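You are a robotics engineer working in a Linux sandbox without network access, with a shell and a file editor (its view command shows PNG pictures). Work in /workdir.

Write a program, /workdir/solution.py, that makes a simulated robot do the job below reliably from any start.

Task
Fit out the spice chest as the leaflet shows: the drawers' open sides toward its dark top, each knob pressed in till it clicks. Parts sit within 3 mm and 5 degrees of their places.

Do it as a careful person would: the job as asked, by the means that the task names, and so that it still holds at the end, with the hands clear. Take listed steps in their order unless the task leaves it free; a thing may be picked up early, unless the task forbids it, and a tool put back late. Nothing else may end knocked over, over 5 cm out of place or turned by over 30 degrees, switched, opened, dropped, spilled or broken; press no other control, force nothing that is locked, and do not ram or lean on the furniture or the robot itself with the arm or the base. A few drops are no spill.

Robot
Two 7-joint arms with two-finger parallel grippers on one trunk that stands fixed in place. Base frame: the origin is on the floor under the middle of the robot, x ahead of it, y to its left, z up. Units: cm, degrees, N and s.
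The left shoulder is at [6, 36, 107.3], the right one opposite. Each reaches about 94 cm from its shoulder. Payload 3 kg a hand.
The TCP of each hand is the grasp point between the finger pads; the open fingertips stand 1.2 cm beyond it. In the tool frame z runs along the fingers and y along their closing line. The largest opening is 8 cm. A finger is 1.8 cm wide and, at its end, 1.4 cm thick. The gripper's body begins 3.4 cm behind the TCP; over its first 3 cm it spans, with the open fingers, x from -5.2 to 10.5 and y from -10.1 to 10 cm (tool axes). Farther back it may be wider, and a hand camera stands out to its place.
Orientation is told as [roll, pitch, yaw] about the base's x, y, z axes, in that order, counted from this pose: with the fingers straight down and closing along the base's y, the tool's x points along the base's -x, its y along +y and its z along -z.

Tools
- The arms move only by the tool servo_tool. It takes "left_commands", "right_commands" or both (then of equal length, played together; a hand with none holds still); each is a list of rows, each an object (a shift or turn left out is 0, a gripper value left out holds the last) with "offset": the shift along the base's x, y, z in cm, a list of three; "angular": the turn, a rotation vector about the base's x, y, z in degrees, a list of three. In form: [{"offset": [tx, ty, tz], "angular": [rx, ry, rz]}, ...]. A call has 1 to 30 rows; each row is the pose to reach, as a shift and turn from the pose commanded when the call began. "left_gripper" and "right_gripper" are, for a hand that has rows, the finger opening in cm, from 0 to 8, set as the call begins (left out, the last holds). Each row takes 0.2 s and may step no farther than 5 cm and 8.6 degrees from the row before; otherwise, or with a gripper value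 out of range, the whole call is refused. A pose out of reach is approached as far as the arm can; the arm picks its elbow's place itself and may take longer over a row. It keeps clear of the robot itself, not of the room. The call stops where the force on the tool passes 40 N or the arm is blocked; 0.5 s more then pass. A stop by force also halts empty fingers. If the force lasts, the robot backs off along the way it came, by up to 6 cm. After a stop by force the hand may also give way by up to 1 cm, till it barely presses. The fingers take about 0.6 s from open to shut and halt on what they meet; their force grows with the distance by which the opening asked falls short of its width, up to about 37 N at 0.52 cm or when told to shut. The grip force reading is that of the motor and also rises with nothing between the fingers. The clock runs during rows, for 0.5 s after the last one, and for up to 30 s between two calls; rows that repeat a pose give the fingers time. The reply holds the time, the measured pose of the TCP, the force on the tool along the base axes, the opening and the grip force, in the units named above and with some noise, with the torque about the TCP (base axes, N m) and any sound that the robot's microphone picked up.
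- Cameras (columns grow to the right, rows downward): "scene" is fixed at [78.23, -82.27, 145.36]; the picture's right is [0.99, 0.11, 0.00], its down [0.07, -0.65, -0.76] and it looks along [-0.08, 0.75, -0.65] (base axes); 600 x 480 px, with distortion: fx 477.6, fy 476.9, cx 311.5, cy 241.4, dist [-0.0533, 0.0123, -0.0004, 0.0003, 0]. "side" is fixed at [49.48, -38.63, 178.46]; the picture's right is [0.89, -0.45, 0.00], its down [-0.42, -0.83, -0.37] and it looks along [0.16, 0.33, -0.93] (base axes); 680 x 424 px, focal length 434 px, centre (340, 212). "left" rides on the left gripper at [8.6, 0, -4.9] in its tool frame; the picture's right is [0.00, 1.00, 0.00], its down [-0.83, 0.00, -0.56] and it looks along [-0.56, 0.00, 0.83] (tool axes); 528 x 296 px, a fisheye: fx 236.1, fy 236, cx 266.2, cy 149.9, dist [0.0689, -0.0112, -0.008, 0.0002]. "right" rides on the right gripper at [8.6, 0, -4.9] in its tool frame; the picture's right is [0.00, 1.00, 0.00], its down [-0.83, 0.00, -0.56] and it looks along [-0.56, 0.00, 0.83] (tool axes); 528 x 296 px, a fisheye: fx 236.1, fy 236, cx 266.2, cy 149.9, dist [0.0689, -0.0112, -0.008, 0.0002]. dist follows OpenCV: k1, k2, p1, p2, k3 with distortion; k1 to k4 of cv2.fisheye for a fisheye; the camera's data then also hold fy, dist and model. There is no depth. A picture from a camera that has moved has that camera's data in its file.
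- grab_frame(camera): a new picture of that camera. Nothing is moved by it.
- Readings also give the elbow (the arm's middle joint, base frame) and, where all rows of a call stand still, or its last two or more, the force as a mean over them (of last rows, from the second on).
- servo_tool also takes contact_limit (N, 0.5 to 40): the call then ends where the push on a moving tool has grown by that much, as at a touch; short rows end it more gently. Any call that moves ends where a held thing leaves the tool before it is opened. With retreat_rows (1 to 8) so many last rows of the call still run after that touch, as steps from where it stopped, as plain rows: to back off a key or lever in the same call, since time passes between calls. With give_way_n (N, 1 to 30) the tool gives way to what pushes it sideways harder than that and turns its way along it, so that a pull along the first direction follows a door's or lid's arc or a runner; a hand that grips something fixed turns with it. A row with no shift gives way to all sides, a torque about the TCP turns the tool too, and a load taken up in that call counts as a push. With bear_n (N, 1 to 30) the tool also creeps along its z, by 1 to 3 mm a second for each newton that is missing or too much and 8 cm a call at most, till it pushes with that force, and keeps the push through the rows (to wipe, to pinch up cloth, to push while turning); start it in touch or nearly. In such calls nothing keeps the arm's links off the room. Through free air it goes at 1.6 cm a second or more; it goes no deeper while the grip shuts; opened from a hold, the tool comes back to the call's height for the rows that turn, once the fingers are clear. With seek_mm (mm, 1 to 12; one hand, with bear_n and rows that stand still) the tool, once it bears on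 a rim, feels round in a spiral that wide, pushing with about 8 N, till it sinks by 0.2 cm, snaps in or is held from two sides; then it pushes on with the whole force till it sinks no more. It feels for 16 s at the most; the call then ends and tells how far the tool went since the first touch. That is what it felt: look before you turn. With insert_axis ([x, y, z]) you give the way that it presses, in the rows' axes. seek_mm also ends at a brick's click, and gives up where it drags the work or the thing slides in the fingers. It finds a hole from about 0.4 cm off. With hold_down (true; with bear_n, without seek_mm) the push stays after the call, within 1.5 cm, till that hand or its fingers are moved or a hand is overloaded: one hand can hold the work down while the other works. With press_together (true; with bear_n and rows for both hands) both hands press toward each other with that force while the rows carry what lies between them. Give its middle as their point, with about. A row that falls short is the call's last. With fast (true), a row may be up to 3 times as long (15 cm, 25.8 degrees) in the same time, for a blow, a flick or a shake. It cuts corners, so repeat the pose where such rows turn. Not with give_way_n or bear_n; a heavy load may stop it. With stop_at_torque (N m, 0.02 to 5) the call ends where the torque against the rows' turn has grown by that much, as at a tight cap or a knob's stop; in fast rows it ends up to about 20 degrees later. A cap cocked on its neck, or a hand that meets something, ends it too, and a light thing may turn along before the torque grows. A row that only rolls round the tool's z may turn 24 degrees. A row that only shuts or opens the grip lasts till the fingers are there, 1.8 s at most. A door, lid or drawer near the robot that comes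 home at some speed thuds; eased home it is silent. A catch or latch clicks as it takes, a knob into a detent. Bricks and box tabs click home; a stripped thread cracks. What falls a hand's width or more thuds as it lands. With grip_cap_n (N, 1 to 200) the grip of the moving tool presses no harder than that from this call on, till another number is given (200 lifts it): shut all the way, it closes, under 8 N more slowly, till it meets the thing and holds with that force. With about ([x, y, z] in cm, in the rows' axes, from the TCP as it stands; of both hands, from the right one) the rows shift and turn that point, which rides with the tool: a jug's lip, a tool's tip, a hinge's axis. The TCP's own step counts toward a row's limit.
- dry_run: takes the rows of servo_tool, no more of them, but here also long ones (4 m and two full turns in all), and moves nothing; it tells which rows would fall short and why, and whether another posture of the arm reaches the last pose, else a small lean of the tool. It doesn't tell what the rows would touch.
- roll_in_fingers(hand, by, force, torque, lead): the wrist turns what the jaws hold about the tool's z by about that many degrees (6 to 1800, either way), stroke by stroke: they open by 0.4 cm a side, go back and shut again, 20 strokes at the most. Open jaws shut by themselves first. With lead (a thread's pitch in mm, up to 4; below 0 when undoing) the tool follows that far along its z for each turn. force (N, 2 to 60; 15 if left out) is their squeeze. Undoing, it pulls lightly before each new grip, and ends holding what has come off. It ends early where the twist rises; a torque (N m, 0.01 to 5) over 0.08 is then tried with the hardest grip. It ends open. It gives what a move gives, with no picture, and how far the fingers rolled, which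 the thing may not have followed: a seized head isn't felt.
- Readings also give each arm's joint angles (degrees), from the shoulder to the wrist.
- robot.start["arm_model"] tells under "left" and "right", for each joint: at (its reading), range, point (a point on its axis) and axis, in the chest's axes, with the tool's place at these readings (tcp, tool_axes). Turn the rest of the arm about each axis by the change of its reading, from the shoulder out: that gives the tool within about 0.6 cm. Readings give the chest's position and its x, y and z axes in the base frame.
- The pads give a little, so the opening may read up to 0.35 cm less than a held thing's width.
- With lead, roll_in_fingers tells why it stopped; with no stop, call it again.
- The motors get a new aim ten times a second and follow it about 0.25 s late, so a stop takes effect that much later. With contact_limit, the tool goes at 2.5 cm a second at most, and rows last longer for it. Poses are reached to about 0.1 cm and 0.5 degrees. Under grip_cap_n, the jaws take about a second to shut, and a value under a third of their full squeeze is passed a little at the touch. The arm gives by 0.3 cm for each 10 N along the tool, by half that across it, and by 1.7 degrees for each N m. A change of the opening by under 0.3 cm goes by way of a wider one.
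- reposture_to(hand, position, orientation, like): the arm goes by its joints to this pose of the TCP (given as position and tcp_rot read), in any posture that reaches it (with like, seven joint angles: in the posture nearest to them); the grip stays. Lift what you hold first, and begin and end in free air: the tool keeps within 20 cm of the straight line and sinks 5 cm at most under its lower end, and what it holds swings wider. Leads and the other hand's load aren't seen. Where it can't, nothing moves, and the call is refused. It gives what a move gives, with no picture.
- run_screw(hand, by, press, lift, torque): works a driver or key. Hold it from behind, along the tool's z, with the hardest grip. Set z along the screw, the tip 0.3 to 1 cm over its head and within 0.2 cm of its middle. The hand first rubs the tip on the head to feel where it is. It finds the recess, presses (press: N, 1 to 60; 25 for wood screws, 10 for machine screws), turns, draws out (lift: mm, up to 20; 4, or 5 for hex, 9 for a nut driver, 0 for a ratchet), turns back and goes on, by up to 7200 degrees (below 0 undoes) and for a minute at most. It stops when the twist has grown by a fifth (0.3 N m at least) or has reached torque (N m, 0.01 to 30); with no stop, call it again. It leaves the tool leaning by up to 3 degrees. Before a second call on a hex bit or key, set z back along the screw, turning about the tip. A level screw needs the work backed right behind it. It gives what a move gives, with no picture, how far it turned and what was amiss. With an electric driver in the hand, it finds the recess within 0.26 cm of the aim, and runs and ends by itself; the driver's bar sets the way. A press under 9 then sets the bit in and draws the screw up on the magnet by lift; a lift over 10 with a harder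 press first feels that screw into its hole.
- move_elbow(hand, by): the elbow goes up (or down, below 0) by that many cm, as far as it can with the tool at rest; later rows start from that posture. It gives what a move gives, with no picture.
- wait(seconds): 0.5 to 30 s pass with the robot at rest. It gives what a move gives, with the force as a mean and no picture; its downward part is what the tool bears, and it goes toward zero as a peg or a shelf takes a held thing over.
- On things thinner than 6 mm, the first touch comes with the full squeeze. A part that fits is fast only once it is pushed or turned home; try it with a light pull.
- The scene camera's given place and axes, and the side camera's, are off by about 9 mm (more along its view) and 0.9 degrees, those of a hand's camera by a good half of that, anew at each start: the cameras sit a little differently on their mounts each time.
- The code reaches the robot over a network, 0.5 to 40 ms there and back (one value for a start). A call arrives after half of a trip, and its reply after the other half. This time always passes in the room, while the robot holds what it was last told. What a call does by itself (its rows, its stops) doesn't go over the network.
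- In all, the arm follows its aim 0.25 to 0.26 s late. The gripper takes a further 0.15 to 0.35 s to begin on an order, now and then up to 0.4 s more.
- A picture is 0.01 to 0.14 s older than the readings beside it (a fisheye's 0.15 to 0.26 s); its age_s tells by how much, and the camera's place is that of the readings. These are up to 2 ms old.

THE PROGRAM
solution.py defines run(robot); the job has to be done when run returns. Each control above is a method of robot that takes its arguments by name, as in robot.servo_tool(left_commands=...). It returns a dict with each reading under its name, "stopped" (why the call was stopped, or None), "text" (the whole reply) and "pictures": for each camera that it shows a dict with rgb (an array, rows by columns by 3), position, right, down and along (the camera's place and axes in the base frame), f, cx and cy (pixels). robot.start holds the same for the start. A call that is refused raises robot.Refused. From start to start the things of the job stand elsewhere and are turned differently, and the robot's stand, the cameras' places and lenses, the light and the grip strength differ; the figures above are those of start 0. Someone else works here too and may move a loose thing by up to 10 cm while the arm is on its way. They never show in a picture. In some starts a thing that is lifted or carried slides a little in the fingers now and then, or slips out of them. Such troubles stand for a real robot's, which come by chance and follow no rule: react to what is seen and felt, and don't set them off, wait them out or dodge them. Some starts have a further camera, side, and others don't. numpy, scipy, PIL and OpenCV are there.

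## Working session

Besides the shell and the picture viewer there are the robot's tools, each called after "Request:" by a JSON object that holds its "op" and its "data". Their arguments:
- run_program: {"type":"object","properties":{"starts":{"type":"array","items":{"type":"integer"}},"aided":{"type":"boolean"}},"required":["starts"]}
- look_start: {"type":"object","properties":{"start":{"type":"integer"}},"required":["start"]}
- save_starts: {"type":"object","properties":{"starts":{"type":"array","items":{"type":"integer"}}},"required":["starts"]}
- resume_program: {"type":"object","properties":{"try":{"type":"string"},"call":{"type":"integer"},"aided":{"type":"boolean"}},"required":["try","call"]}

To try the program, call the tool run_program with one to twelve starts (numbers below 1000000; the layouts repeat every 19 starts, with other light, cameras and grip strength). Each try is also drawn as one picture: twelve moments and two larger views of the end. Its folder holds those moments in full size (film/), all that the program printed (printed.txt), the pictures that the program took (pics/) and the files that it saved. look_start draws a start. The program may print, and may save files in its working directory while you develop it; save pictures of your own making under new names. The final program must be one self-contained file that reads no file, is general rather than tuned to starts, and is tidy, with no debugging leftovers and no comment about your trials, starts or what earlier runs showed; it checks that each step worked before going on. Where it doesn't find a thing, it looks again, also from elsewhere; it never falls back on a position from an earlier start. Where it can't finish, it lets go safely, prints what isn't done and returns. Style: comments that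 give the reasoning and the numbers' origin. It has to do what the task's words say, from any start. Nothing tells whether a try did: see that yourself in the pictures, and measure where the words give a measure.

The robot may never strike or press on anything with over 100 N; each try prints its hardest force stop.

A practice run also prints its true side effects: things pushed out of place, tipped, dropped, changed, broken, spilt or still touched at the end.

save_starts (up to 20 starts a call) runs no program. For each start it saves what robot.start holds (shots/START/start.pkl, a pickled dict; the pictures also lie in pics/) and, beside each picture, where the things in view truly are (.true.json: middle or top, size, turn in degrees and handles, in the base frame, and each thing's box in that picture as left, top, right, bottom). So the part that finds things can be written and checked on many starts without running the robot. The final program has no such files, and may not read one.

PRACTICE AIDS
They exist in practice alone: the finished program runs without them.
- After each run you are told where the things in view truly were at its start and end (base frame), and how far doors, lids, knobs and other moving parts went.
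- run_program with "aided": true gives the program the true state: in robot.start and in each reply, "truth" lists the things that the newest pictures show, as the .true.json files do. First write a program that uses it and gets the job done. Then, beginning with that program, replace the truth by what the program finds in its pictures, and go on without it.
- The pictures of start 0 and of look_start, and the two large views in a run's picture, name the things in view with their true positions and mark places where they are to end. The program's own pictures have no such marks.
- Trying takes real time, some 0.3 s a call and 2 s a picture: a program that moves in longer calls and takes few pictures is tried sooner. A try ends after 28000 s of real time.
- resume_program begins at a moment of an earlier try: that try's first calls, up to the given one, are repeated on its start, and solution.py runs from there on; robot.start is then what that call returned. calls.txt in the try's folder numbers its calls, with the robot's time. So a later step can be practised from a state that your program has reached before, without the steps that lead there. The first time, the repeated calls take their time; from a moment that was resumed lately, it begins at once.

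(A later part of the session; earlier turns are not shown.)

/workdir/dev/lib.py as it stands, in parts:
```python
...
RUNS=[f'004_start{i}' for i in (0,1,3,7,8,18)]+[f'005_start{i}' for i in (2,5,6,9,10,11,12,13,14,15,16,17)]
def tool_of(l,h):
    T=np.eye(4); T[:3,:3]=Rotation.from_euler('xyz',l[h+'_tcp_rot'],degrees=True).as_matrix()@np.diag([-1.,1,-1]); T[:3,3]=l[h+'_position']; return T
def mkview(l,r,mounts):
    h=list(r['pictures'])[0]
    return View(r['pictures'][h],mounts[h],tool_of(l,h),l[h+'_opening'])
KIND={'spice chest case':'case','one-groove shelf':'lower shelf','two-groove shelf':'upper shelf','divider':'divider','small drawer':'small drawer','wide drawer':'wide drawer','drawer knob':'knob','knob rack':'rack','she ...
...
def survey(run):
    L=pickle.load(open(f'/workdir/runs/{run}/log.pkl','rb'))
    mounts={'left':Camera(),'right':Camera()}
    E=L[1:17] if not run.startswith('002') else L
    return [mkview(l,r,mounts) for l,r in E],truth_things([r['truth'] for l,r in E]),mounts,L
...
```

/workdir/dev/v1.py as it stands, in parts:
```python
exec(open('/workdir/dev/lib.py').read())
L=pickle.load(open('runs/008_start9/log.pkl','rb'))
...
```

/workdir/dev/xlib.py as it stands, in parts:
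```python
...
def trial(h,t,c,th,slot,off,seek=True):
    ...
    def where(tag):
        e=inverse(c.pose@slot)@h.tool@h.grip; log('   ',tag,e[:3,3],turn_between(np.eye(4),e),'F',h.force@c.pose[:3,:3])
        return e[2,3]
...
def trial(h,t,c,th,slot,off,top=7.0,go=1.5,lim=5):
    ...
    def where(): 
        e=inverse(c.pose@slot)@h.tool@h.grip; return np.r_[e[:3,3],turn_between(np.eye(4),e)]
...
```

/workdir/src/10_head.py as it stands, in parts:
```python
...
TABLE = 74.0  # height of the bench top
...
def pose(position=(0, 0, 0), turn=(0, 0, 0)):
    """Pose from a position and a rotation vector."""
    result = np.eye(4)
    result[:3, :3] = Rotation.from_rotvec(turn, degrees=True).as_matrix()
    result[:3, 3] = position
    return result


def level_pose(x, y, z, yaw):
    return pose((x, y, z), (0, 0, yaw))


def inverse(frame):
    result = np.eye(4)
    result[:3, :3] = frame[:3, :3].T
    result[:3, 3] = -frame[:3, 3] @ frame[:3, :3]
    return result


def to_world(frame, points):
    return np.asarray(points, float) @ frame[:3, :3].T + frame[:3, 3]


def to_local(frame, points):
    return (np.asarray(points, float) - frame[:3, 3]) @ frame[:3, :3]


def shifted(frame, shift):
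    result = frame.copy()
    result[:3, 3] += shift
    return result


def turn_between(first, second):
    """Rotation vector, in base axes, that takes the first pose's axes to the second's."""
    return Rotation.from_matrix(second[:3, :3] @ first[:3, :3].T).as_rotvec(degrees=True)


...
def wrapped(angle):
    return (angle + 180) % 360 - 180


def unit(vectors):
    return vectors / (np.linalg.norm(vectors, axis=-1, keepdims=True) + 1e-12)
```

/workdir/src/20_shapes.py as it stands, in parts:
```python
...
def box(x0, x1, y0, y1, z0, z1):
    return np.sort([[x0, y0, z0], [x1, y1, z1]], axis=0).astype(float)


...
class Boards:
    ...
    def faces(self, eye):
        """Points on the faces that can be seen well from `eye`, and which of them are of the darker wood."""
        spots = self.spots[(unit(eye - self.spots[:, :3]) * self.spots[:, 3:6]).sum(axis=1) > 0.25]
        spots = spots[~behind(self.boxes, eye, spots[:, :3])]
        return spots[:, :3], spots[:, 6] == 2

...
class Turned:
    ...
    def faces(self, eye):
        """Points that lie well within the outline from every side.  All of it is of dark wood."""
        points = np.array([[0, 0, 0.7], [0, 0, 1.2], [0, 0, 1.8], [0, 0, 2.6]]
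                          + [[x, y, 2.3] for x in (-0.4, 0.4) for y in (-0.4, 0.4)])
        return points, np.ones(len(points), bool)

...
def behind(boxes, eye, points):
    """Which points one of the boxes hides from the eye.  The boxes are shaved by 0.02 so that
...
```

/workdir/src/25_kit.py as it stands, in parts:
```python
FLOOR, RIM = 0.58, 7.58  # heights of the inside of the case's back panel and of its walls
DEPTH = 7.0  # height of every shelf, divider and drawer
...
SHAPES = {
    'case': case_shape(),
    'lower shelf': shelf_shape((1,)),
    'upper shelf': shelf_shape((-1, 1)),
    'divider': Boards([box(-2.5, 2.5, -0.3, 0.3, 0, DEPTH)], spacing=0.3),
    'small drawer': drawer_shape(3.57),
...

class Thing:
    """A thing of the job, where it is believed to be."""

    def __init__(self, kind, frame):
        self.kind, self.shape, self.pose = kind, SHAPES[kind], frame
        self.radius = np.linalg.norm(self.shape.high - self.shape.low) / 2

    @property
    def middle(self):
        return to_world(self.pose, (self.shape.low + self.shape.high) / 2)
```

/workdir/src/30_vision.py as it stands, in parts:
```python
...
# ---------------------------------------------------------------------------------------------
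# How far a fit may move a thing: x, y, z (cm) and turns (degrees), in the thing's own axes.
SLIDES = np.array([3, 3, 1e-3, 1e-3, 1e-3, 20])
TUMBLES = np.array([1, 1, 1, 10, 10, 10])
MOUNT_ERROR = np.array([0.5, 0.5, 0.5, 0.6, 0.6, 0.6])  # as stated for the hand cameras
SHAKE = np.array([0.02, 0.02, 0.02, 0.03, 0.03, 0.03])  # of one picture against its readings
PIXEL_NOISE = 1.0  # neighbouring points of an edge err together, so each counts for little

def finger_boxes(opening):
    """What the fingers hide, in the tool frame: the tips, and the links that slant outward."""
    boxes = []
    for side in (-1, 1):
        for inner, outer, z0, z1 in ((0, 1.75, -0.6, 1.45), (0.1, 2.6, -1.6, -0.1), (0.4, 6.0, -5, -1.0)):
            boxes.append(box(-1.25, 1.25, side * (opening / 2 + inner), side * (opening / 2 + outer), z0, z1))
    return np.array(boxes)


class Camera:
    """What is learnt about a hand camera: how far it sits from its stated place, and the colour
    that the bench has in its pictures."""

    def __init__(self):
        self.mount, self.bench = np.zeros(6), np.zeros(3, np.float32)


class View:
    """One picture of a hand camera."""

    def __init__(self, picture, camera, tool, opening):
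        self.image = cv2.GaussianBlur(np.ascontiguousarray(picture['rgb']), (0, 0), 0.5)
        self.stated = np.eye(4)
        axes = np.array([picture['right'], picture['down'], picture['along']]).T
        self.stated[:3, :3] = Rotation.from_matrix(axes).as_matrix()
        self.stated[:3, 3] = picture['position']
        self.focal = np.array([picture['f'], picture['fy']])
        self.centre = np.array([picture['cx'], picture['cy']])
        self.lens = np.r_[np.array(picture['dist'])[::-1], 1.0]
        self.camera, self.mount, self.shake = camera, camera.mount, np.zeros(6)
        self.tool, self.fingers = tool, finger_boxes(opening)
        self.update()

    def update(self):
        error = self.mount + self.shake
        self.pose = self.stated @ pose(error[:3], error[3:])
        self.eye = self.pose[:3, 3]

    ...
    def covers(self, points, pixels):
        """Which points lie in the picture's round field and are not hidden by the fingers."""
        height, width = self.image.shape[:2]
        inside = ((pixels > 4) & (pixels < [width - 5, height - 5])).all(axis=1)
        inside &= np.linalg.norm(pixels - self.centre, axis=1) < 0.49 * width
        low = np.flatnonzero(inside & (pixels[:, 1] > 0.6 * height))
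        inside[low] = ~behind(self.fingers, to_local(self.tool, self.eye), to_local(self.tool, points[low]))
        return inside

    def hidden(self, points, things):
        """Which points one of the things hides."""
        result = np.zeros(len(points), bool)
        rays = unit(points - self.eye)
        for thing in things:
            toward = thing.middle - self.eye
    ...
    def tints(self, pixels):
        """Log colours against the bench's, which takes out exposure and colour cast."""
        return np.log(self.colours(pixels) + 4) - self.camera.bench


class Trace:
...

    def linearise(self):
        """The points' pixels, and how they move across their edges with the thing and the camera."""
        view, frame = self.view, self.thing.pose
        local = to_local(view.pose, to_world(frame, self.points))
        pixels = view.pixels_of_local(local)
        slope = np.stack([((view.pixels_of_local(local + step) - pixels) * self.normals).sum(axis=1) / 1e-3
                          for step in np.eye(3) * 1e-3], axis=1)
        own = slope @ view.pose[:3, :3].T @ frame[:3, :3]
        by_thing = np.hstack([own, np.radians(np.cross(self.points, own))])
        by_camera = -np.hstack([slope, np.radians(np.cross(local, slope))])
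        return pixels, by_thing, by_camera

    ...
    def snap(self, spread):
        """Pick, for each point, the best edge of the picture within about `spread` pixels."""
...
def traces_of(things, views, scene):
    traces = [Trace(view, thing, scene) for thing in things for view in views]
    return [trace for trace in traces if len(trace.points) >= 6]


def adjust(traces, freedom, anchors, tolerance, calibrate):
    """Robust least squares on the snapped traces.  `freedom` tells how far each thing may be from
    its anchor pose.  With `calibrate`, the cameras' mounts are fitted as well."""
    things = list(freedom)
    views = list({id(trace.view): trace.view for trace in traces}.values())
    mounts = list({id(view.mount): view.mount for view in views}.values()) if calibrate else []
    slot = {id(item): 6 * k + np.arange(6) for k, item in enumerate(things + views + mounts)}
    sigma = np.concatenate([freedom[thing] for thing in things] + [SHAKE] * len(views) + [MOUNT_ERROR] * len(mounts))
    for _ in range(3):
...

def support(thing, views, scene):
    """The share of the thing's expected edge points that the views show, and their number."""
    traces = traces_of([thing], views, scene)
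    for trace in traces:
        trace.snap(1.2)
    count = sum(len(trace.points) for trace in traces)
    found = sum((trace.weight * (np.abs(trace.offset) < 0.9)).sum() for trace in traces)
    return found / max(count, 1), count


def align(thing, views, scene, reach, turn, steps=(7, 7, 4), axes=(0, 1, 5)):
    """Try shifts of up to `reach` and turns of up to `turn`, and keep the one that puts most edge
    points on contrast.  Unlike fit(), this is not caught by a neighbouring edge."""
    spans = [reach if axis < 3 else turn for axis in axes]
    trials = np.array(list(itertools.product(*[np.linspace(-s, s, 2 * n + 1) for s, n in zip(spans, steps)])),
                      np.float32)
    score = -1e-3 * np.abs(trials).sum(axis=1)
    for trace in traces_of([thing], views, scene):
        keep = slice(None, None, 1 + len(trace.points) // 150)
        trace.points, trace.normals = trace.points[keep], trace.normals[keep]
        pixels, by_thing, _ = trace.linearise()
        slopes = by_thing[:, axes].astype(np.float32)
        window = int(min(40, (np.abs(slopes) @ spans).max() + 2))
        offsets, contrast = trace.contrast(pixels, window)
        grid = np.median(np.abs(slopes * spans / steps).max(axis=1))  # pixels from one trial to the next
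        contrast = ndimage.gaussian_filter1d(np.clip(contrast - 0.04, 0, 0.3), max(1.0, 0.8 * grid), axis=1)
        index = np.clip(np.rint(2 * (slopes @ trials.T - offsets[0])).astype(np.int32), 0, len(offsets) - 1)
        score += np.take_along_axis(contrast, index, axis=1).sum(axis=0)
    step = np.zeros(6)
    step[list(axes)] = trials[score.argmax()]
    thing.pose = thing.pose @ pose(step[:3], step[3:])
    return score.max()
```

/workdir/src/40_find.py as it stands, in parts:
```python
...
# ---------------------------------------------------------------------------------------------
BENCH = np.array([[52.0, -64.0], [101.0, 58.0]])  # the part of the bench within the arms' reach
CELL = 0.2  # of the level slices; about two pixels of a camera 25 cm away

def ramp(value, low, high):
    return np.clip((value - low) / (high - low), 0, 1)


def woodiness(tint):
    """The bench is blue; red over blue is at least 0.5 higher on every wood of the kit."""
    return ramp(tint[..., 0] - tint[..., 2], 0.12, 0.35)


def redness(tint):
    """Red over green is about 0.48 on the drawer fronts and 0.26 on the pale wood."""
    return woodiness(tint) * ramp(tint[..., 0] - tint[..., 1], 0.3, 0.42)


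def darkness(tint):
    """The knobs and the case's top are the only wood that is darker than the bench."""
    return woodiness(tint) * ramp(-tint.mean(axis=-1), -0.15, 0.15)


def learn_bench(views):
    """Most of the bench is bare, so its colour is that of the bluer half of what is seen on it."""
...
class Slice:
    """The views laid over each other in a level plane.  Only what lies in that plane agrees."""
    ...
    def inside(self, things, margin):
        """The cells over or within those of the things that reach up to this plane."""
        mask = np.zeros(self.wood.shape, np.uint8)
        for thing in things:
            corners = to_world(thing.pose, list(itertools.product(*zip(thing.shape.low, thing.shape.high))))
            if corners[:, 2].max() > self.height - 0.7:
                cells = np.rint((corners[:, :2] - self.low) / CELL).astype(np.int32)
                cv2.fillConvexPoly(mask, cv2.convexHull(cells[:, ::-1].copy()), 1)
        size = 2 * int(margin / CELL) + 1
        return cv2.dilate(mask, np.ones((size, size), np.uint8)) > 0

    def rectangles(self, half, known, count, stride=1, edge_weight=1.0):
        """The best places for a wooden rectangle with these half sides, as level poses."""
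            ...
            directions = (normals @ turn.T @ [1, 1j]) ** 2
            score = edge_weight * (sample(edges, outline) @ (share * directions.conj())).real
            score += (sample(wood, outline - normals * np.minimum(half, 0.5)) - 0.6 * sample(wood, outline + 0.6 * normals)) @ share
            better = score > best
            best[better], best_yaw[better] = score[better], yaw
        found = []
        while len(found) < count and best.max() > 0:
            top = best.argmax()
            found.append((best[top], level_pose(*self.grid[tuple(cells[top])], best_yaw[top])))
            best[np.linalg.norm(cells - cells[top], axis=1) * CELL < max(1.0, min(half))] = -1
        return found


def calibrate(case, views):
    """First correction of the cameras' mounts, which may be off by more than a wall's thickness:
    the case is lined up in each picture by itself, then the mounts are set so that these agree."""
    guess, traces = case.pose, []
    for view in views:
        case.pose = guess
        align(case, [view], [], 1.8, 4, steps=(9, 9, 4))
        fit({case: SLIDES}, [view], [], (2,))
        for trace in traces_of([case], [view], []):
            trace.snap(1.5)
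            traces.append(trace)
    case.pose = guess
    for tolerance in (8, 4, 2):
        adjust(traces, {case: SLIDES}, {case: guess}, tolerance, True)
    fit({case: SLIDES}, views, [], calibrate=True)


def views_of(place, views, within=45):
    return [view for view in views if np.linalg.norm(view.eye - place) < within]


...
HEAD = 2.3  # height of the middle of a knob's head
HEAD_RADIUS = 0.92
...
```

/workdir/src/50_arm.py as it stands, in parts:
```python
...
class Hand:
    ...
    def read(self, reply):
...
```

View /workdir/tmp/s.png

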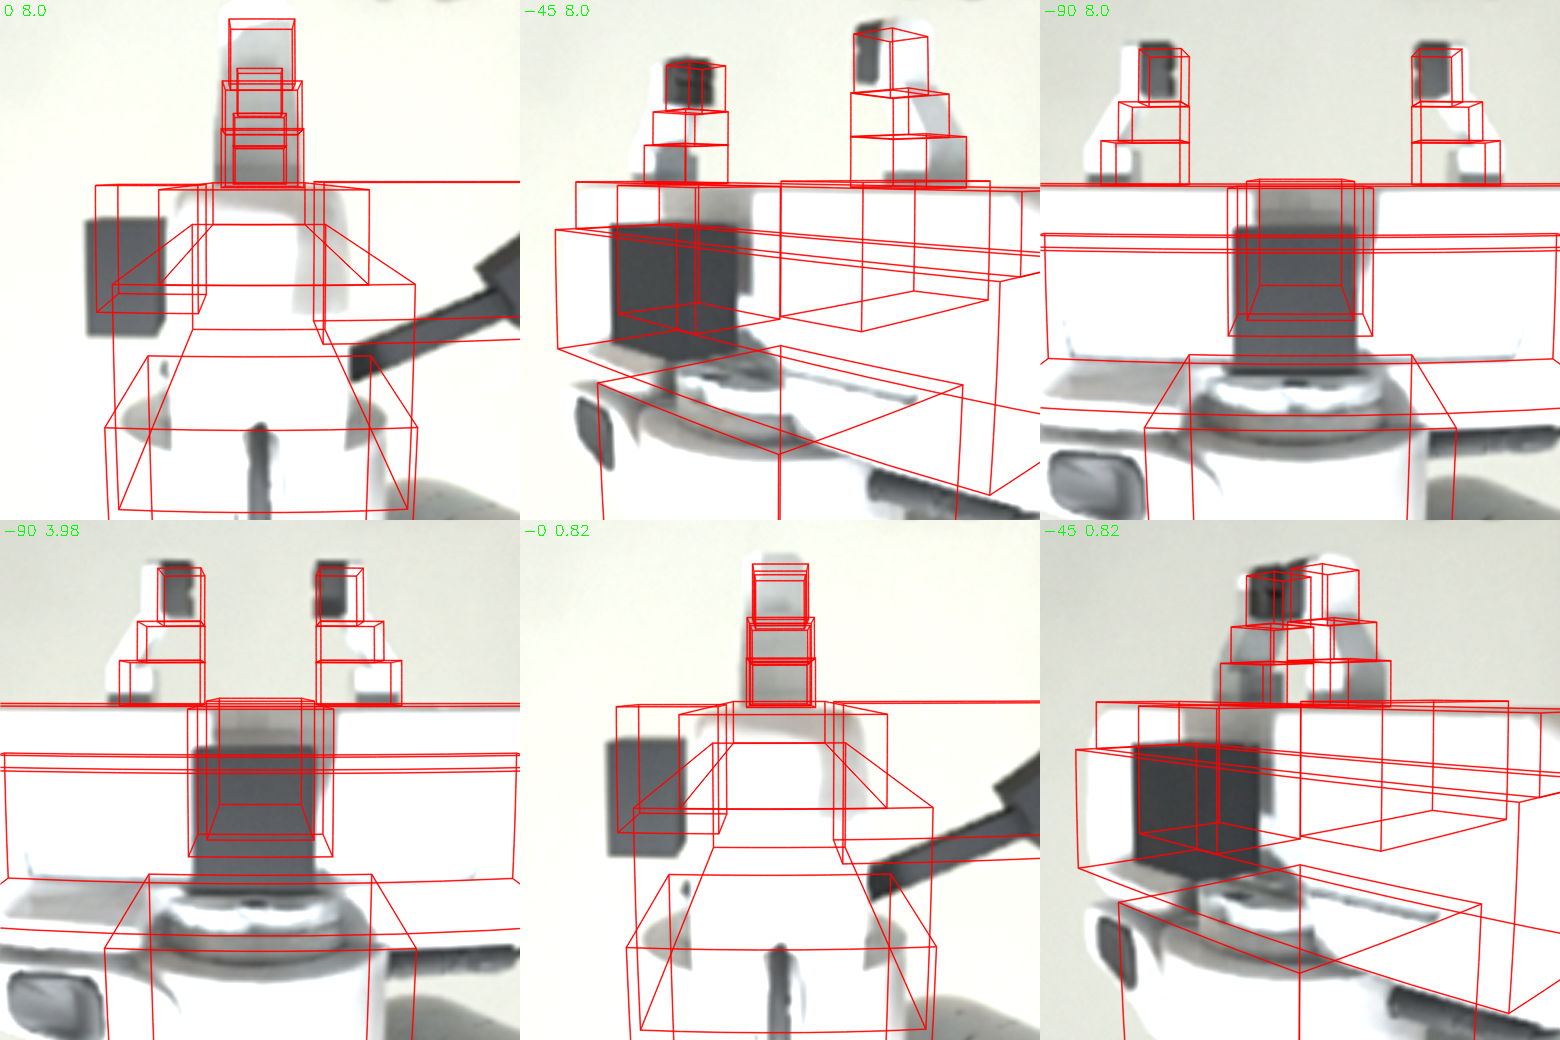

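```bash
cd /workdir; mkdir -p old; cp -r src old/src_a; python3 - <<'E'
p='src/30_vision.py'; s=open(p).read()
a=s.index("# How far a fit may move a thing"); b=s.index("MOUNT_ERROR =")
s=s[:a]+s[b:]
a=s.index("def finger_boxes"); b=s.index("class Camera:")
s=s[:a]+s[b:]
s=s.replace('''    """One picture of a hand camera."""

    def __init__(self, picture, camera, tool, opening):''','''    """One picture of a hand camera.  `own` and `other` are both hands' tool poses and openings."""

    def __init__(self, picture, camera, own, other):''')
s=s.replace('''        self.camera, self.mount, self.shake = camera, camera.mount, np.zeros(6)
        self.tool, self.fingers = tool, finger_boxes(opening)
''','''        self.camera, self.shake, self.slack = camera, np.zeros(6), SHAKE
        margin = [[-0.3, 0, -0.3], [0.3, 0, 0.3]]
        self.tool, self.fingers = own[0], hand_boxes(own[1])[FINGERS] + margin
        self.other_tool, self.other_hand = other[0], hand_boxes(other[1]) + margin
''')
s=s.replace("error = self.mount + self.shake","error = self.camera.mount + self.shake")
s=s.replace('''are not hidden by the fingers."""''','''are not hidden by a hand."""''')
s=s.replace('''to_local(self.tool, points[low]))
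        return inside
''','''to_local(self.tool, points[low]))
        toward = self.other_tool[:3, 3] - self.eye
        if toward @ toward < 45 ** 2:
            near = np.flatnonzero(inside & (unit(points - self.eye) @ unit(toward) > 0.75))
            inside[near] = ~behind(self.other_hand, to_local(self.other_tool, self.eye),
                                   to_local(self.other_tool, points[near]))
        return inside
''')
s=s.replace('''    def linearise(self):
        """The points' pixels, and how they move across their edges with the thing and the camera."""
        view, frame = self.view, self.thing.pose
        local = to_local(view.pose, to_world(frame, self.points))
''','''    def linearise(self, frame):
        """The points' pixels, and how they move across their edges with the camera, and with the
        thing as it moves along and about the axes of `frame`."""
        view, world = self.view, to_world(self.thing.pose, self.points)
        local = to_local(view.pose, world)
''')
s=s.replace("np.radians(np.cross(self.points, own))","np.radians(np.cross(to_local(frame, world), own))")
a=s.index("def adjust("); b=s.index("def support(")
s=s[:a]+'''class Freedom:
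    """How far a fit may move a thing: standard errors along and about the axes of a frame."""

    def __init__(self, thing, frame, spread):
        self.thing, self.spread = thing, np.maximum(spread, 1e-3)
        self.anchor, self.local = frame.copy(), inverse(thing.pose) @ frame

    @property
    def frame(self):
        return self.thing.pose @ self.local

    def moved(self):
        change = inverse(self.anchor) @ self.frame
        return np.r_[change[:3, 3], turn_between(np.eye(4), change)]

    def move(self, step):
        self.thing.pose = self.frame @ pose(step[:3], step[3:]) @ inverse(self.local)


def sliding(thing, shift=3.0, turn=20.0):
    return Freedom(thing, pose(thing.middle), [shift, shift, 0, 0, 0, turn])


def tumbling(thing, shift=1.0, turn=10.0):
    return Freedom(thing, pose(thing.middle), [shift] * 3 + [turn] * 3)


def adjust(traces, freedoms, tolerance, calibrate):
    """Robust least squares on the snapped traces.  With `calibrate`, the cameras' mounts are
    fitted as well."""
    views = list({trace.view for trace in traces})
    cameras = list({view.camera for view in views}) if calibrate else []
    freedom_of = {freedom.thing: freedom for freedom in freedoms}
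    columns = {item: 6 * k + np.arange(6) for k, item in enumerate(list(freedom_of) + views + cameras)}
    sigma = np.concatenate([freedom.spread for freedom in freedoms] + [view.slack for view in views]
                           + [MOUNT_ERROR] * len(cameras))
    for _ in range(3):
        state = np.concatenate([freedom.moved() for freedom in freedoms] + [view.shake for view in views]
                               + [camera.mount for camera in cameras])
        normal, pull = np.diag(sigma ** -2.0), -state / sigma ** 2
        for trace in traces:
            pixels, by_thing, by_camera = trace.linearise(freedom_of[trace.thing].frame)
            miss = trace.target - (pixels * trace.normals).sum(axis=1)
            weight = trace.weight / (1 + (miss / tolerance) ** 2) / PIXEL_NOISE ** 2
            index, slopes = [columns[trace.thing], columns[trace.view]], [by_thing, by_camera]
            if calibrate:
                index, slopes = index + [columns[trace.view.camera]], slopes + [by_camera]
            index, slopes = np.concatenate(index), np.hstack(slopes)
            normal[np.ix_(index, index)] += slopes.T @ (slopes * weight[:, None])
            pull[index] += slopes.T @ (miss * weight)
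        step = np.linalg.solve(normal, pull)
        for freedom in freedoms:
            freedom.move(step[columns[freedom.thing]])
        for camera in cameras:
            camera.mount += step[columns[camera]]
        for view in views:
            view.shake += step[columns[view]]
            view.update()


def fit(freedoms, views, scene, spreads=(3, 2, 1.2, 1.0), calibrate=False):
    """Draw things onto the edges found within ever fewer pixels."""
    for spread in spreads:
        traces = traces_of([freedom.thing for freedom in freedoms], views, scene)
        for trace in traces:
            trace.snap(spread)
        if traces:
            adjust(traces, freedoms, 0.4 * spread, calibrate)


'''+s[b:]
a=s.index("def align(")
s=s[:a]+'''def align(freedom, views, scene, spans, steps=6):
    """Try shifts and turns of up to `spans`, and keep the one that puts most edge points on
    contrast.  Unlike fit(), this is not caught by a neighbouring edge."""
    axes = np.flatnonzero(spans)
    spans = np.array(spans)[axes]
    trials = np.array(list(itertools.product(np.linspace(-1, 1, 2 * steps + 1), repeat=len(axes))), np.float32)
    nearness = 1 - 0.06 * np.linalg.norm(trials, axis=1)  # of two equal matches, take the nearer
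    trials, score = trials * spans.astype(np.float32), np.full(len(trials), 1e-3)
    for trace in traces_of([freedom.thing], views, scene):
        keep = slice(None, None, 1 + len(trace.points) // 150)
        trace.points, trace.normals = trace.points[keep], trace.normals[keep]
        pixels, by_thing, _ = trace.linearise(freedom.frame)
        slopes = by_thing[:, axes].astype(np.float32)
        offsets, contrast = trace.contrast(pixels, int(min(40, (np.abs(slopes) @ spans).max() + 2)))
        grid = np.median(np.abs(slopes * spans / steps).max(axis=1))  # pixels from one trial to the next
        contrast = ndimage.gaussian_filter1d(np.clip(contrast - 0.04, 0, 0.3), max(1.0, 0.8 * grid), axis=1)
        index = np.clip(np.rint(2 * (slopes @ trials.T - offsets[0])).astype(np.int32), 0, len(offsets) - 1)
        score += np.take_along_axis(contrast, index, axis=1).sum(axis=0)
    step = np.zeros(6)
    step[axes] = trials[(score * nearness).argmax()]
    freedom.move(step)


'''
open(p,'w').write(s)

p='src/25_kit.py'; s=open(p).read()
a=s.index("class Thing:")
s=s[:a]+'''HEAD, HEAD_RADIUS, PEG = 2.3, 0.92, 0.9  # of a knob: height of its head's middle, its radius, its peg's length
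REST_FLOOR = 0.7  # height of the bottom of the slots in the rest


class Thing:
    """A thing of the job, where it is believed to be."""

    def __init__(self, kind, frame):
        self.kind, self.shape, self.pose = kind, SHAPES[kind], frame
        self.centre, self.half = (self.shape.low + self.shape.high) / 2, (self.shape.high - self.shape.low) / 2
        self.radius = np.linalg.norm(self.half)
        self.host, self.place = None, None  # what it has been fitted into, and its pose in that
        self.signs = np.zeros(2)  # log odds that its -y and its +y face is open, or grooved

    @property
    def middle(self):
        return to_world(self.pose, self.centre)

    @property
    def corners(self):
        return to_world(self.pose, list(itertools.product(*zip(self.shape.low, self.shape.high))))

    def half_turn(self, axis):
        """A half turn about one of the axes through its middle, in its own frame."""
        return pose(self.centre) @ pose(turn=180 * np.eye(3)[axis]) @ pose(-self.centre)


# The hand in the tool frame, from the stated spans and from pictures of it: body, the box on its
# back, camera, camera stalk, flange; then the three parts of each finger, shut.
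HAND = np.array([box(-2.2, 2.2, -10.2, 10.2, -5.4, -3.4), box(-3.2, 3.2, -10.2, 10.2, -10.5, -5.4),
                 box(-5.3, -2, -2, 2, -8.5, -4.3), box(6.3, 10.8, -2, 2, -8.5, -3.3), box(2, 7, -1, 1, -10, -6),
                 box(-5.5, 5.5, -5.5, 5.5, -26, -10.5)]
                + [box(-x, x, 0, side * y, z0, z1) for side in (-1, 1)
                   for x, y, z0, z1 in ((0.9, 1.5, -0.6, 1.2), (1.05, 2.3, -1.9, -0.6), (1.1, 3.0, -3.4, -1.9))])
FINGER_SIDE = np.repeat([0, -1, 1], [6, 3, 3])
FINGERS = FINGER_SIDE != 0
FINGERTIP = 1.2  # beyond the TCP


def hand_boxes(opening):
    """The hand's boxes for one opening, or for an array of them."""
    return HAND + np.multiply.outer(opening, FINGER_SIDE / 2)[..., None, None] * [0, 1, 0]


'''
s=s.replace("}\n\n\nHEAD,","}\nHEAD,")
open(p,'w').write(s)

p='src/40_find.py'; s=open(p).read()
a=s.index("def calibrate(")
s=s[:a].replace("BENCH = np.array([[52.0, -64.0], [101.0, 58.0]])","BENCH = np.array([[52.0, -58.0], [100.0, 58.0]])").replace('''            corners = to_world(thing.pose, list(itertools.product(*zip(thing.shape.low, thing.shape.high))))
            if corners[:, 2].max() > self.height - 0.7:
                cells = np.rint((corners[:, :2] - self.low) / CELL).astype(np.int32)
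''','''            if thing.corners[:, 2].max() > self.height - 0.5:
                cells = np.rint((thing.corners[:, :2] - self.low) / CELL).astype(np.int32)
''').replace("max(1.0, min(half))] = -1","max(2.0, min(half))] = -1").replace("found.append((best[top], level_pose(*self.grid[tuple(cells[top])], best_yaw[top])))","found.append(level_pose(*self.grid[tuple(cells[top])], best_yaw[top]))")
s+='''def views_of(place, views, within=42):
    return [view for view in views if np.linalg.norm(view.eye - place) < within]


def around(place, distance):
    return np.clip([place[:2] - distance, place[:2] + distance], BENCH[0] - 2, BENCH[1] + 2)


def paint(thing, views, scene):
    """The share of the thing's faces that have the right colour in the views."""
    good = count = 0
    for view in views:
        points, darker = thing.shape.faces(to_local(thing.pose, view.eye))
        points = to_world(thing.pose, points)
        pixels = view.pixels(points)
        shows = view.covers(points, pixels)
        shows[shows] = ~view.hidden(points[shows], [other for other in scene if other is not thing])
        if shows.any():
            tint = view.tints(pixels[None, shows])[0]
            if thing.kind == 'knob':
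                match = darkness(tint)
            elif 'drawer' in thing.kind:  # inside a drawer the pale wood looks reddish too
                match = np.where(darker[shows], redness(tint), woodiness(tint) - 0.5 * redness(tint))
            else:
                match = woodiness(tint)
            good, count = good + match.sum(), count + shows.sum()
    return good / max(count, 1)


def rating(thing, views, scene):
    """How well the views bear out a thing, from 0 to 1.  Few points prove little."""
    share, count = support(thing, views, scene)
    return share * count / (count + 8) * paint(thing, views, scene)


# Ratings under which a thing is not believed.  The pale boards' edges show poorly against each other.
BELIEVED = {'case': 0.45, 'lower shelf': 0.4, 'upper shelf': 0.4, 'divider': 0.38, 'small drawer': 0.5,
            'wide drawer': 0.5, 'knob': 0.5, 'rest': 0.45, 'rack': 0.55}


def set_mounts(views, cameras, mounts):
    for camera, mount in zip(cameras, mounts):
        camera.mount[:] = mount
    for view in views:
        view.shake[:] = 0
        view.update()


def calibrate(case, views):
    """First correction of the cameras' mounts, which may be off by more than a wall's thickness:
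    the case is lined up in each picture by itself, then the mounts are set so that these agree."""
    guess, traces = case.pose, []
    for view in views:
        align(sliding(case), [view], [], (1.8, 1.8, 0, 0, 0, 4), steps=8)
        fit([sliding(case)], [view], [], (2,))
        for trace in traces_of([case], [view], []):
            trace.snap(1.5)
            traces.append(trace)
        case.pose = guess
    for tolerance in (8, 4, 2):
        adjust(traces, [sliding(case)], tolerance, True)
    fit([sliding(case)], views, [], calibrate=True)


def find_case(views):
    """The case is found first, as it is large enough to show before the cameras are corrected.
    Of its four ways round, the right one has by far the most support."""
    cameras = list({view.camera for view in views})
    for rim in Slice(views, BENCH, TABLE + RIM).rectangles(np.array([9.0, 9.0]), [], 3, stride=2, edge_weight=0.3):
        near, trials = views_of(rim[:3, 3], views), []
        for quarter in range(4):
            case = Thing('case', rim @ level_pose(0, 0, -RIM, 90 * quarter))
            set_mounts(views, cameras, np.zeros((len(cameras), 6)))
            calibrate(case, near)
            trials.append((support(case, near, [])[0], case, [camera.mount.copy() for camera in cameras]))
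        share, case, mounts = max(trials, key=lambda trial: trial[0])
        set_mounts(views, cameras, mounts)
        if share > 0.6:
            return case
    return None


def level_guesses(kind, views, region, ground, known, count, upright):
    """Poses in which a boxy thing might rest on level ground: lists of the ways round that fill
    the same space."""
    thing = Thing(kind, np.eye(4))
    for turn in ((0, 0, 0),) if upright else ((0, 0, 0), (90, 0, 0), (0, 90, 0)):
        half = np.abs(pose(turn=turn)[:3, :3] @ thing.half)
        plane = Slice(views, region, ground + 2 * half[2])
        for top in plane.rectangles(half[:2], [] if kind == 'rest' else known, count + 4):
            frame = top @ pose((0, 0, -half[2]), turn) @ pose(-thing.centre)
            yield [frame] + ([frame @ thing.half_turn(0)] if 'drawer' in kind and not upright else [])


def knob_guesses(views, region, ground, known, count):
    """Poses in which a knob might stand, or lie on its head and its collar, on level ground."""
    for height in (HEAD, HEAD_RADIUS):
        plane = Slice(views, region, ground + height)
        blob = cv2.GaussianBlur(plane.dark, (0, 0), 0.4 / CELL) - 0.7 * cv2.GaussianBlur(plane.dark, (0, 0), 1.6 / CELL)
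        blob *= ~plane.inside(known, 0.5) & (plane.seen > 0.3)
        peaks = np.argwhere((blob == ndimage.maximum_filter(blob, 9)) & (blob > 0.1))
        for cell in sorted(map(tuple, peaks), key=lambda cell: -blob[cell])[:count + 6]:
            tips = [(0, 0)] if height == HEAD else [(76, yaw) for yaw in range(0, 360, 30)]
            yield [level_pose(*plane.grid[cell], yaw) @ pose(turn=(0, tip, 0)) @ pose((0, 0, -HEAD)) for tip, yaw in tips]


def best_of(kind, guesses, views, known, count):
    """Fit each guess, and keep the best rated that are believable and do not overlap."""
    rated = []
    for frames in guesses:
        things = [Thing(kind, frame) for frame in frames]
        near = views_of(things[0].middle, views)
        thing = max(things, key=lambda thing: paint(thing, near, known)) if len(things) > 1 else things[0]
        fit([sliding(thing, 0.7)], near, known, (2, 1.2, 1.0))
        rated.append((rating(thing, near, known), thing))
    found = []
    for merit, thing in sorted(rated, key=lambda pair: -pair[0]):
        if merit > BELIEVED[kind] and len(found) < count and not overlaps(thing, found + known):
            found.append(thing)
    return found


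def overlaps(thing, others):
    """Whether a thing would be in the same place as another.  Boards do stand in the rest."""
    others = [other for other in others if 'rest' not in (thing.kind, other.kind) or other.kind == 'case']
    return bool(others) and gaps(solids_of([thing])[None], solids_of(others)).min() < -0.45


def face_sign(thing, side, view, scene):
    """Log odds, from one view, that this face of a drawer is open, or that of a shelf grooved.
    Strips across the face are compared in the middle and at the ends."""
    square = side * unit(to_local(thing.pose, view.eye) - thing.centre)[1]
    drawer, length = 'drawer' in thing.kind, thing.half[0]
    across = [0.27 - length, 1 - length, 0, length - 1, length - 0.27] if drawer else [-0.9, -0.2, 0, 0.2, 0.9]
    heights = np.arange(3, 5.3, 0.4) if drawer else np.arange(0.5, DEPTH)
    points = to_world(thing.pose, [[x, side * thing.half[1], z] for z in heights for x in across])
    pixels = view.pixels(points)
    shows = view.covers(points, pixels) & ~view.hidden(points, [other for other in scene if other is not thing])
    tint = view.tints(pixels.reshape(-1, 5, 2))[shows.reshape(-1, 5).all(axis=1)]
    if square < 0.3 or len(tint) < 3:
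        return 0.0
    shade = tint.mean(axis=2)
    if drawer:
        # Inside is darker and warmer than the walls' ends: by 0.55 and more where it is seen
        # squarely, against under 0.3 on the closed face.
        look = tint[..., 0] - tint[..., 2] - 0.5 * shade
        return np.clip((np.median(look[:, 1:4]) - np.median(look[:, [0, 4]]) - 0.3) / 0.07, -3 * ramp(square, 0.35, 0.65), 3)
    # A groove differs in brightness from its flanks by 0.2 and more, plain wood by under 0.03.
    flanks = shade[:, [0, 4]]
    stripe = np.abs(shade[:, 1:4] - flanks.mean(axis=1, keepdims=True)).max(axis=1) - np.ptp(flanks, axis=1) / 2
    return np.clip((np.median(stripe) - 0.07) / 0.025, -3, 3)


def read_faces(thing, views, scene):
    thing.signs += [sum(face_sign(thing, side, view, scene) for view in views_of(thing.middle, views))
                    for side in (-1, 1)]


'''
open(p,'w').write(s)
E
cat > src/27_room.py <<'E'
# ---------------------------------------------------------------------------------------------
# Room and reach.  A solid is a box in the base frame: its three axes, its middle and its half sides.
# ---------------------------------------------------------------------------------------------
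def solids(boxes, frames):
    """Boxes (..., B, 2, 3) given in frames (..., 4, 4), as solids (..., B, 5, 3)."""
    axes = np.swapaxes(frames[..., :3, :3], -1, -2)
    middles = boxes.mean(axis=-2) @ axes + frames[..., None, :3, 3]
    result = np.empty(middles.shape[:-1] + (5, 3), np.float32)
    result[..., :3, :], result[..., 3, :] = axes[..., None, :, :], middles
    result[..., 4, :] = (boxes[..., 1, :] - boxes[..., 0, :]) / 2
    return result


def solids_of(things):
    return np.concatenate([solids(thing.shape.boxes, thing.pose) for thing in things] + [np.empty((0, 5, 3), np.float32)])


def grown(shapes, margin):
    result = shapes.copy()
    result[..., 4, :] += margin
    return result


def gaps(groups, others, enough=3.0):
    """For each group of solids (N, B, 5, 3), the least gap to any of the others (M, 5, 3), by
    separating axes; negative where they overlap.  Gaps over `enough` are not worked out."""
    result = np.full(len(groups), enough)
    spans = [(np.abs(shapes[..., :3, :]) * shapes[..., 4, :, None]).sum(axis=-2) for shapes in (groups, others)]
    near = np.ones(groups.shape[:2] + (len(others),), bool)
    for k in range(3):
        near &= np.abs(groups[:, :, None, 3, k] - others[:, 3, k]) < spans[0][:, :, None, k] + spans[1][:, k] + enough
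    group, member, other = np.nonzero(near)
    first, second = groups[group, member], others[other]
    turn = first[:, :3] @ second[:, :3].transpose(0, 2, 1)
    size, a, b = np.abs(turn), first[:, 4], second[:, 4]
    way = np.einsum('nij,nj->ni', first[:, :3], second[:, 3] - first[:, 3])
    gap = np.maximum((np.abs(way) - a - np.einsum('nij,nj->ni', size, b)).max(axis=1),
                     (np.abs(np.einsum('ni,nij->nj', way, turn)) - b - np.einsum('ni,nij->nj', a, size)).max(axis=1))
    for i, j in itertools.product(range(3), repeat=2):
        (i1, i2), (j1, j2) = ((i + 1) % 3, (i + 2) % 3), ((j + 1) % 3, (j + 2) % 3)
        apart = (np.abs(way[:, i2] * turn[:, i1, j] - way[:, i1] * turn[:, i2, j]) - a[:, i1] * size[:, i2, j]
                 - a[:, i2] * size[:, i1, j] - b[:, j1] * size[:, i, j2] - b[:, j2] * size[:, i, j1])
        sine = np.hypot(turn[:, i1, j], turn[:, i2, j])
        gap = np.maximum(gap, np.where(sine > 0.05, apart / (sine + 1e-9), -np.inf))
    np.minimum.at(result, group, gap)
    return result


# The bench, the wall on its left, and the leaflet that leans at its back.
ROOM = solids(np.array([box(52, 130, -130, 70, TABLE - 20, TABLE), box(45, 130, 60, 70, TABLE, 200),
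                        box(100, 130, -130, 70, TABLE, 102)]), np.eye(4))
SHOULDER = {'left': np.array([6, 36, 107.3]), 'right': np.array([6, -36, 107.3])}
# The wrist lies 20.7 behind the TCP and 8.8 off the tool's axis, toward the shoulder, and the arm
# stretches until it is 70 from the shoulder.
WRIST_BACK, WRIST_OFF, STRETCH = 20.7, 8.8, 69.7
ROLL_MIDDLE, ROLL_RANGE = {'left': -45, 'right': 45}, 152  # the last joint's, counted from the wrist's side


def posture(side, tools):
    """For tool poses: the wrist's place, the last joint's turn from its middle, and the tool's lean."""
    axis = tools[..., :3, 2]
    back = tools[..., :3, 3] - WRIST_BACK * axis
    inward = SHOULDER[side] - back - [0, 0, 10]  # the forearm bends down onto the tool, not up
    inward = unit(inward - (inward * axis).sum(axis=-1, keepdims=True) * axis)
    roll = np.degrees(np.arctan2((inward * tools[..., :3, 1]).sum(axis=-1), (inward * tools[..., :3, 0]).sum(axis=-1)))
    return back + WRIST_OFF * inward, wrapped(roll - ROLL_MIDDLE[side]), np.degrees(np.arccos(np.clip(-axis[..., 2], -1, 1)))


def stretch(side, tools):
    return np.linalg.norm(posture(side, tools)[0] - SHOULDER[side], axis=-1)


def strain(side, tools, most_lean=55):
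    """What tool poses cost: leaning, and nearness to the arm's limits.  Infinite beyond them."""
    wrist, roll, lean = posture(side, tools)
    length = np.linalg.norm(wrist - SHOULDER[side], axis=-1)
    cost = (lean / 25) ** 2 + ramp(length, STRETCH - 2, STRETCH) + ramp(np.abs(roll), ROLL_RANGE - 40, ROLL_RANGE)
    return np.where((length > STRETCH) | (length < 35) | (np.abs(roll) > ROLL_RANGE) | (lean > most_lean), np.inf, cost)


def arm_solids(side, tools, opening):
    """Hand, wrist and forearm at tool poses (N, 4, 4), with the margins that they have to keep."""
    hand = grown(solids(hand_boxes(opening), tools), np.where(FINGERS, 0.05, 0.4)[:, None])
    frames = np.tile(np.eye(4), (len(tools), 1, 1))
    frames[:, :3, 3] = wrist = posture(side, tools)[0]
    # The elbow stands out above the line to the shoulder, the more the less the arm is stretched.
    rise = np.sqrt(np.maximum(37 ** 2 - ((wrist - SHOULDER[side]) ** 2).sum(axis=1) / 4, 0))
    frames[:, :3, 0] = unit((SHOULDER[side] - wrist) / 2 + np.outer(rise, [0, 0, 1]))
    frames[:, :3, 1] = unit(np.cross([0, 0, 1], frames[:, :3, 0]))
    frames[:, :3, 2] = np.cross(frames[:, :3, 0], frames[:, :3, 1])
    return np.concatenate([hand, solids(box(-6, 38, -8, 8, -6.5, 6.5)[None], frames)], axis=1)


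E
python3 - <<'E'
p='/workdir/src/40_find.py'; s=open(p).read()
r='''def ramp(value, low, high):
    return np.clip((value - low) / (high - low), 0, 1)


'''
s=s.replace(r,''); open(p,'w').write(s)
p='/workdir/src/10_head.py'; s=open(p).read()
s=s.replace('''def shifted(frame, shift):
    result = frame.copy()
    result[:3, 3] += shift''','''def shifted(frames, shift):
    result = frames.copy()
    result[..., :3, 3] += shift''').replace("def unit(vectors):",r+"def unit(vectors):")
open(p,'w').write(s)
p='/workdir/dev/lib.py'; s=open(p).read()
s=s.replace("return View(r['pictures'][h],mounts[h],tool_of(l,h),l[h+'_opening'])","o='left' if h=='right' else 'right'\n    return View(r['pictures'][h],mounts[h],(tool_of(l,h),l[h+'_opening']),(tool_of(l,o),l[o+'_opening']))")
open(p,'w').write(s)
E
cat > dev/t8.py <<'E'
exec(open('/workdir/dev/lib.py').read())
for run in RUNS[int(sys.argv[1])::2]:
    views,th,m,L=survey(run); t0=time.time()
    learn_bench(views); known=[find_case(views)]
    for kind,n,z in (('wide drawer',1,0),('small drawer',4,0),('rack',1,0),('upper shelf',2,.7),('rest',1,0),('divider',2,.7)):
        rest=[t for t in known if t.kind in('rest','upper shelf')]
        region=around(rest[-1].middle,18) if rest else BENCH
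        known+=best_of(kind,level_guesses(kind,views,region,TABLE+z,known,n,True),views,known,n)
    known+=best_of('knob',knob_guesses(views,BENCH,TABLE,known,5),views,known,5)
    t1=time.time(); fit([sliding(t) for t in known],views,known,(1.5,1),True)
    o=[]
    for t in known:
        tr=min([k for k in th if k.kind.split()[-1]==t.kind.split()[-1]],key=lambda k:np.linalg.norm(k.t['centre'][:2]-t.middle[:2]),default=None)
        d=np.linalg.norm(tr.t['centre'][:2]-t.middle[:2]) if tr else -1; e=f'{rating(t,views_of(t.middle,views),known):.2f}'+(f'!{t.kind}{d:.2f}' if abs(d)>.2 else '')
        if 'drawer' in t.kind or 'shelf' in t.kind:
            read_faces(t,views,known); s=np.sign(tr.pose[:3,1]@t.pose[:3,1]); e+=f'({(t.signs[1]-t.signs[0])*s:.0f})' if 'dr' in t.kind else f'({tr.kind[0]}{t.signs[::int(s)].round()})'
        o.append(e)
    print(run,len(known),round(t1-t0),round(time.time()-t1),*o)
E
(python3 dev/t8.py 0 > tmp/a.txt 2>&1 & python3 dev/t8.py 1 > tmp/b.txt 2>&1; wait); cat tmp/a.txt tmp/b.txt | sed 's/0\././g; s/  */ /g'
```

```text
004_start0 17 31 5 .84 .88(5) .87(10) .85(4) .82(5) .81(7) .89 .83(l[-8. .]) .81(u[6. 3.]) .84 .69 .67 .91 .88 .83 .83 .82
004_start3 17 35 5 .83 .87(5) .88(-1) .80(7) .81(2) .79(11) .98 .91(u[9. .]) .78(l[-9. .]) .94 .77 .76 .87 .88 .89 .83 .85
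004_start8 17 34 5 .83 .88(3) .86(0) .86(1) .73(6) .76(6) .94 .91(l[-5. .]) .90(u[9. .]) .90 .81 .80 .95 .89 .91 .85 .77
005_start2 17 33 4 .80 .90(1) .84(5) .78(3) .82(1) .71(6) .97 .92(u[9. .]) .81(l[-9. .]) .92 .77 .75 .95 .92 .90 .83 .83
005_start6 17 31 4 .86 .85(5) .93(1) .90(1) .85(3) .81(2) .94 .91(u[9. .]) .82(l[-9. .]) .95 .79 .75 .92 .91 .84 .88 .67
005_start10 17 28 4 .81 .82(3) .90(0) .86(3) .88(-0) .83(9) .93 .86(u[9. .]) .81(l[-7. .]) .93 .72 .56 .93 .92 .92 .88 .89
005_start12 17 27 3 .84 .80(5) .92(1) .88(6) .84(0) .81(3) .95 .90(u[9. .]) .79(l[-8. -.]) .85 .81 .82 .94 .93!knob.23 .91 .87 .87
005_start14 17 32 4 .83 .74(1) .76(4) .79(9) .70(6) .71(11) .98 .88(u[9. .]) .76(l[-8. .]) .91 .83 .73 .92 .93 .90 .89 .86
005_start16 17 29 3 .79 .85(4) .82(-0) .82(6) .80(4) .74(3) .94 .88(l[-5. .]) .83(u[6. .]) .87 .73 .62 .92 .86 .86 .87 .82
004_start1 17 30 5 .76 .78(4) .83(10) .84(3) .82(3) .85(7) .89 .88(l[-6. .]) .80(u[6. .]) .86 .65 .59 .91 .89 .83 .82 .82
004_start7 17 35 6 .82 .81(2) .87(4) .84(5) .84(2) .80(8) .94 .87(u[6. .]) .74(l[-8. .]) .93 .70 .71 .92 .90 .90 .90 .76
004_start18 17 30 4 .83 .82(-1) .88(4) .89(2) .80(6) .78(10) .95 .87(u[9. .]) .81(l[-8. .]) .90 .75 .72 .93 .93 .89 .87 .88
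005_start5 17 32 4 .82 .87(4) .86(-0) .86(9) .81(11) .79!small drawer.25(6) .94 .85(l[-6. .]) .86(u[6. .]) .92 .68 .68 .95 .92 .91 .83 .80
005_start9 17 30 4 .86 .79(7) .90(2) .84(3) .81(16) .81(5) .94 .92(u[3. 3.]) .83(l[-8. .]) .91 .88 .73 .92 .86 .89 .94 .88
005_start11 17 26 3 .86 .85(4) .89(0) .81(5) .78(6) .83(8) .97 .93(u[9. .]) .82(l[-8. .]) .92 .82 .80 .96 .95 .92 .87 .84
005_start13 17 28 4 .80 .79(0) .86(1) .80(1) .76(0) .76(8) .92 .84(l[-8. .]) .88(u[9. .]) .88 .75 .73 .93 .79 .85 .81 .83
005_start15 17 27 5 .87 .81(3) .85(8) .80(3) .81(6) .65(9) .96 .94(u[15. .]) .83(l[-8. .]) .90 .85 .77 .92 .92 .90 .86 .85
005_start17 17 28 3 .83 .83(3) .85(5) .82(10) .78(6) .74(0) .98 .91(u[9. .]) .82(l[-8. .]) .90 .77 .75 .92 .90 .88 .89 .83
```

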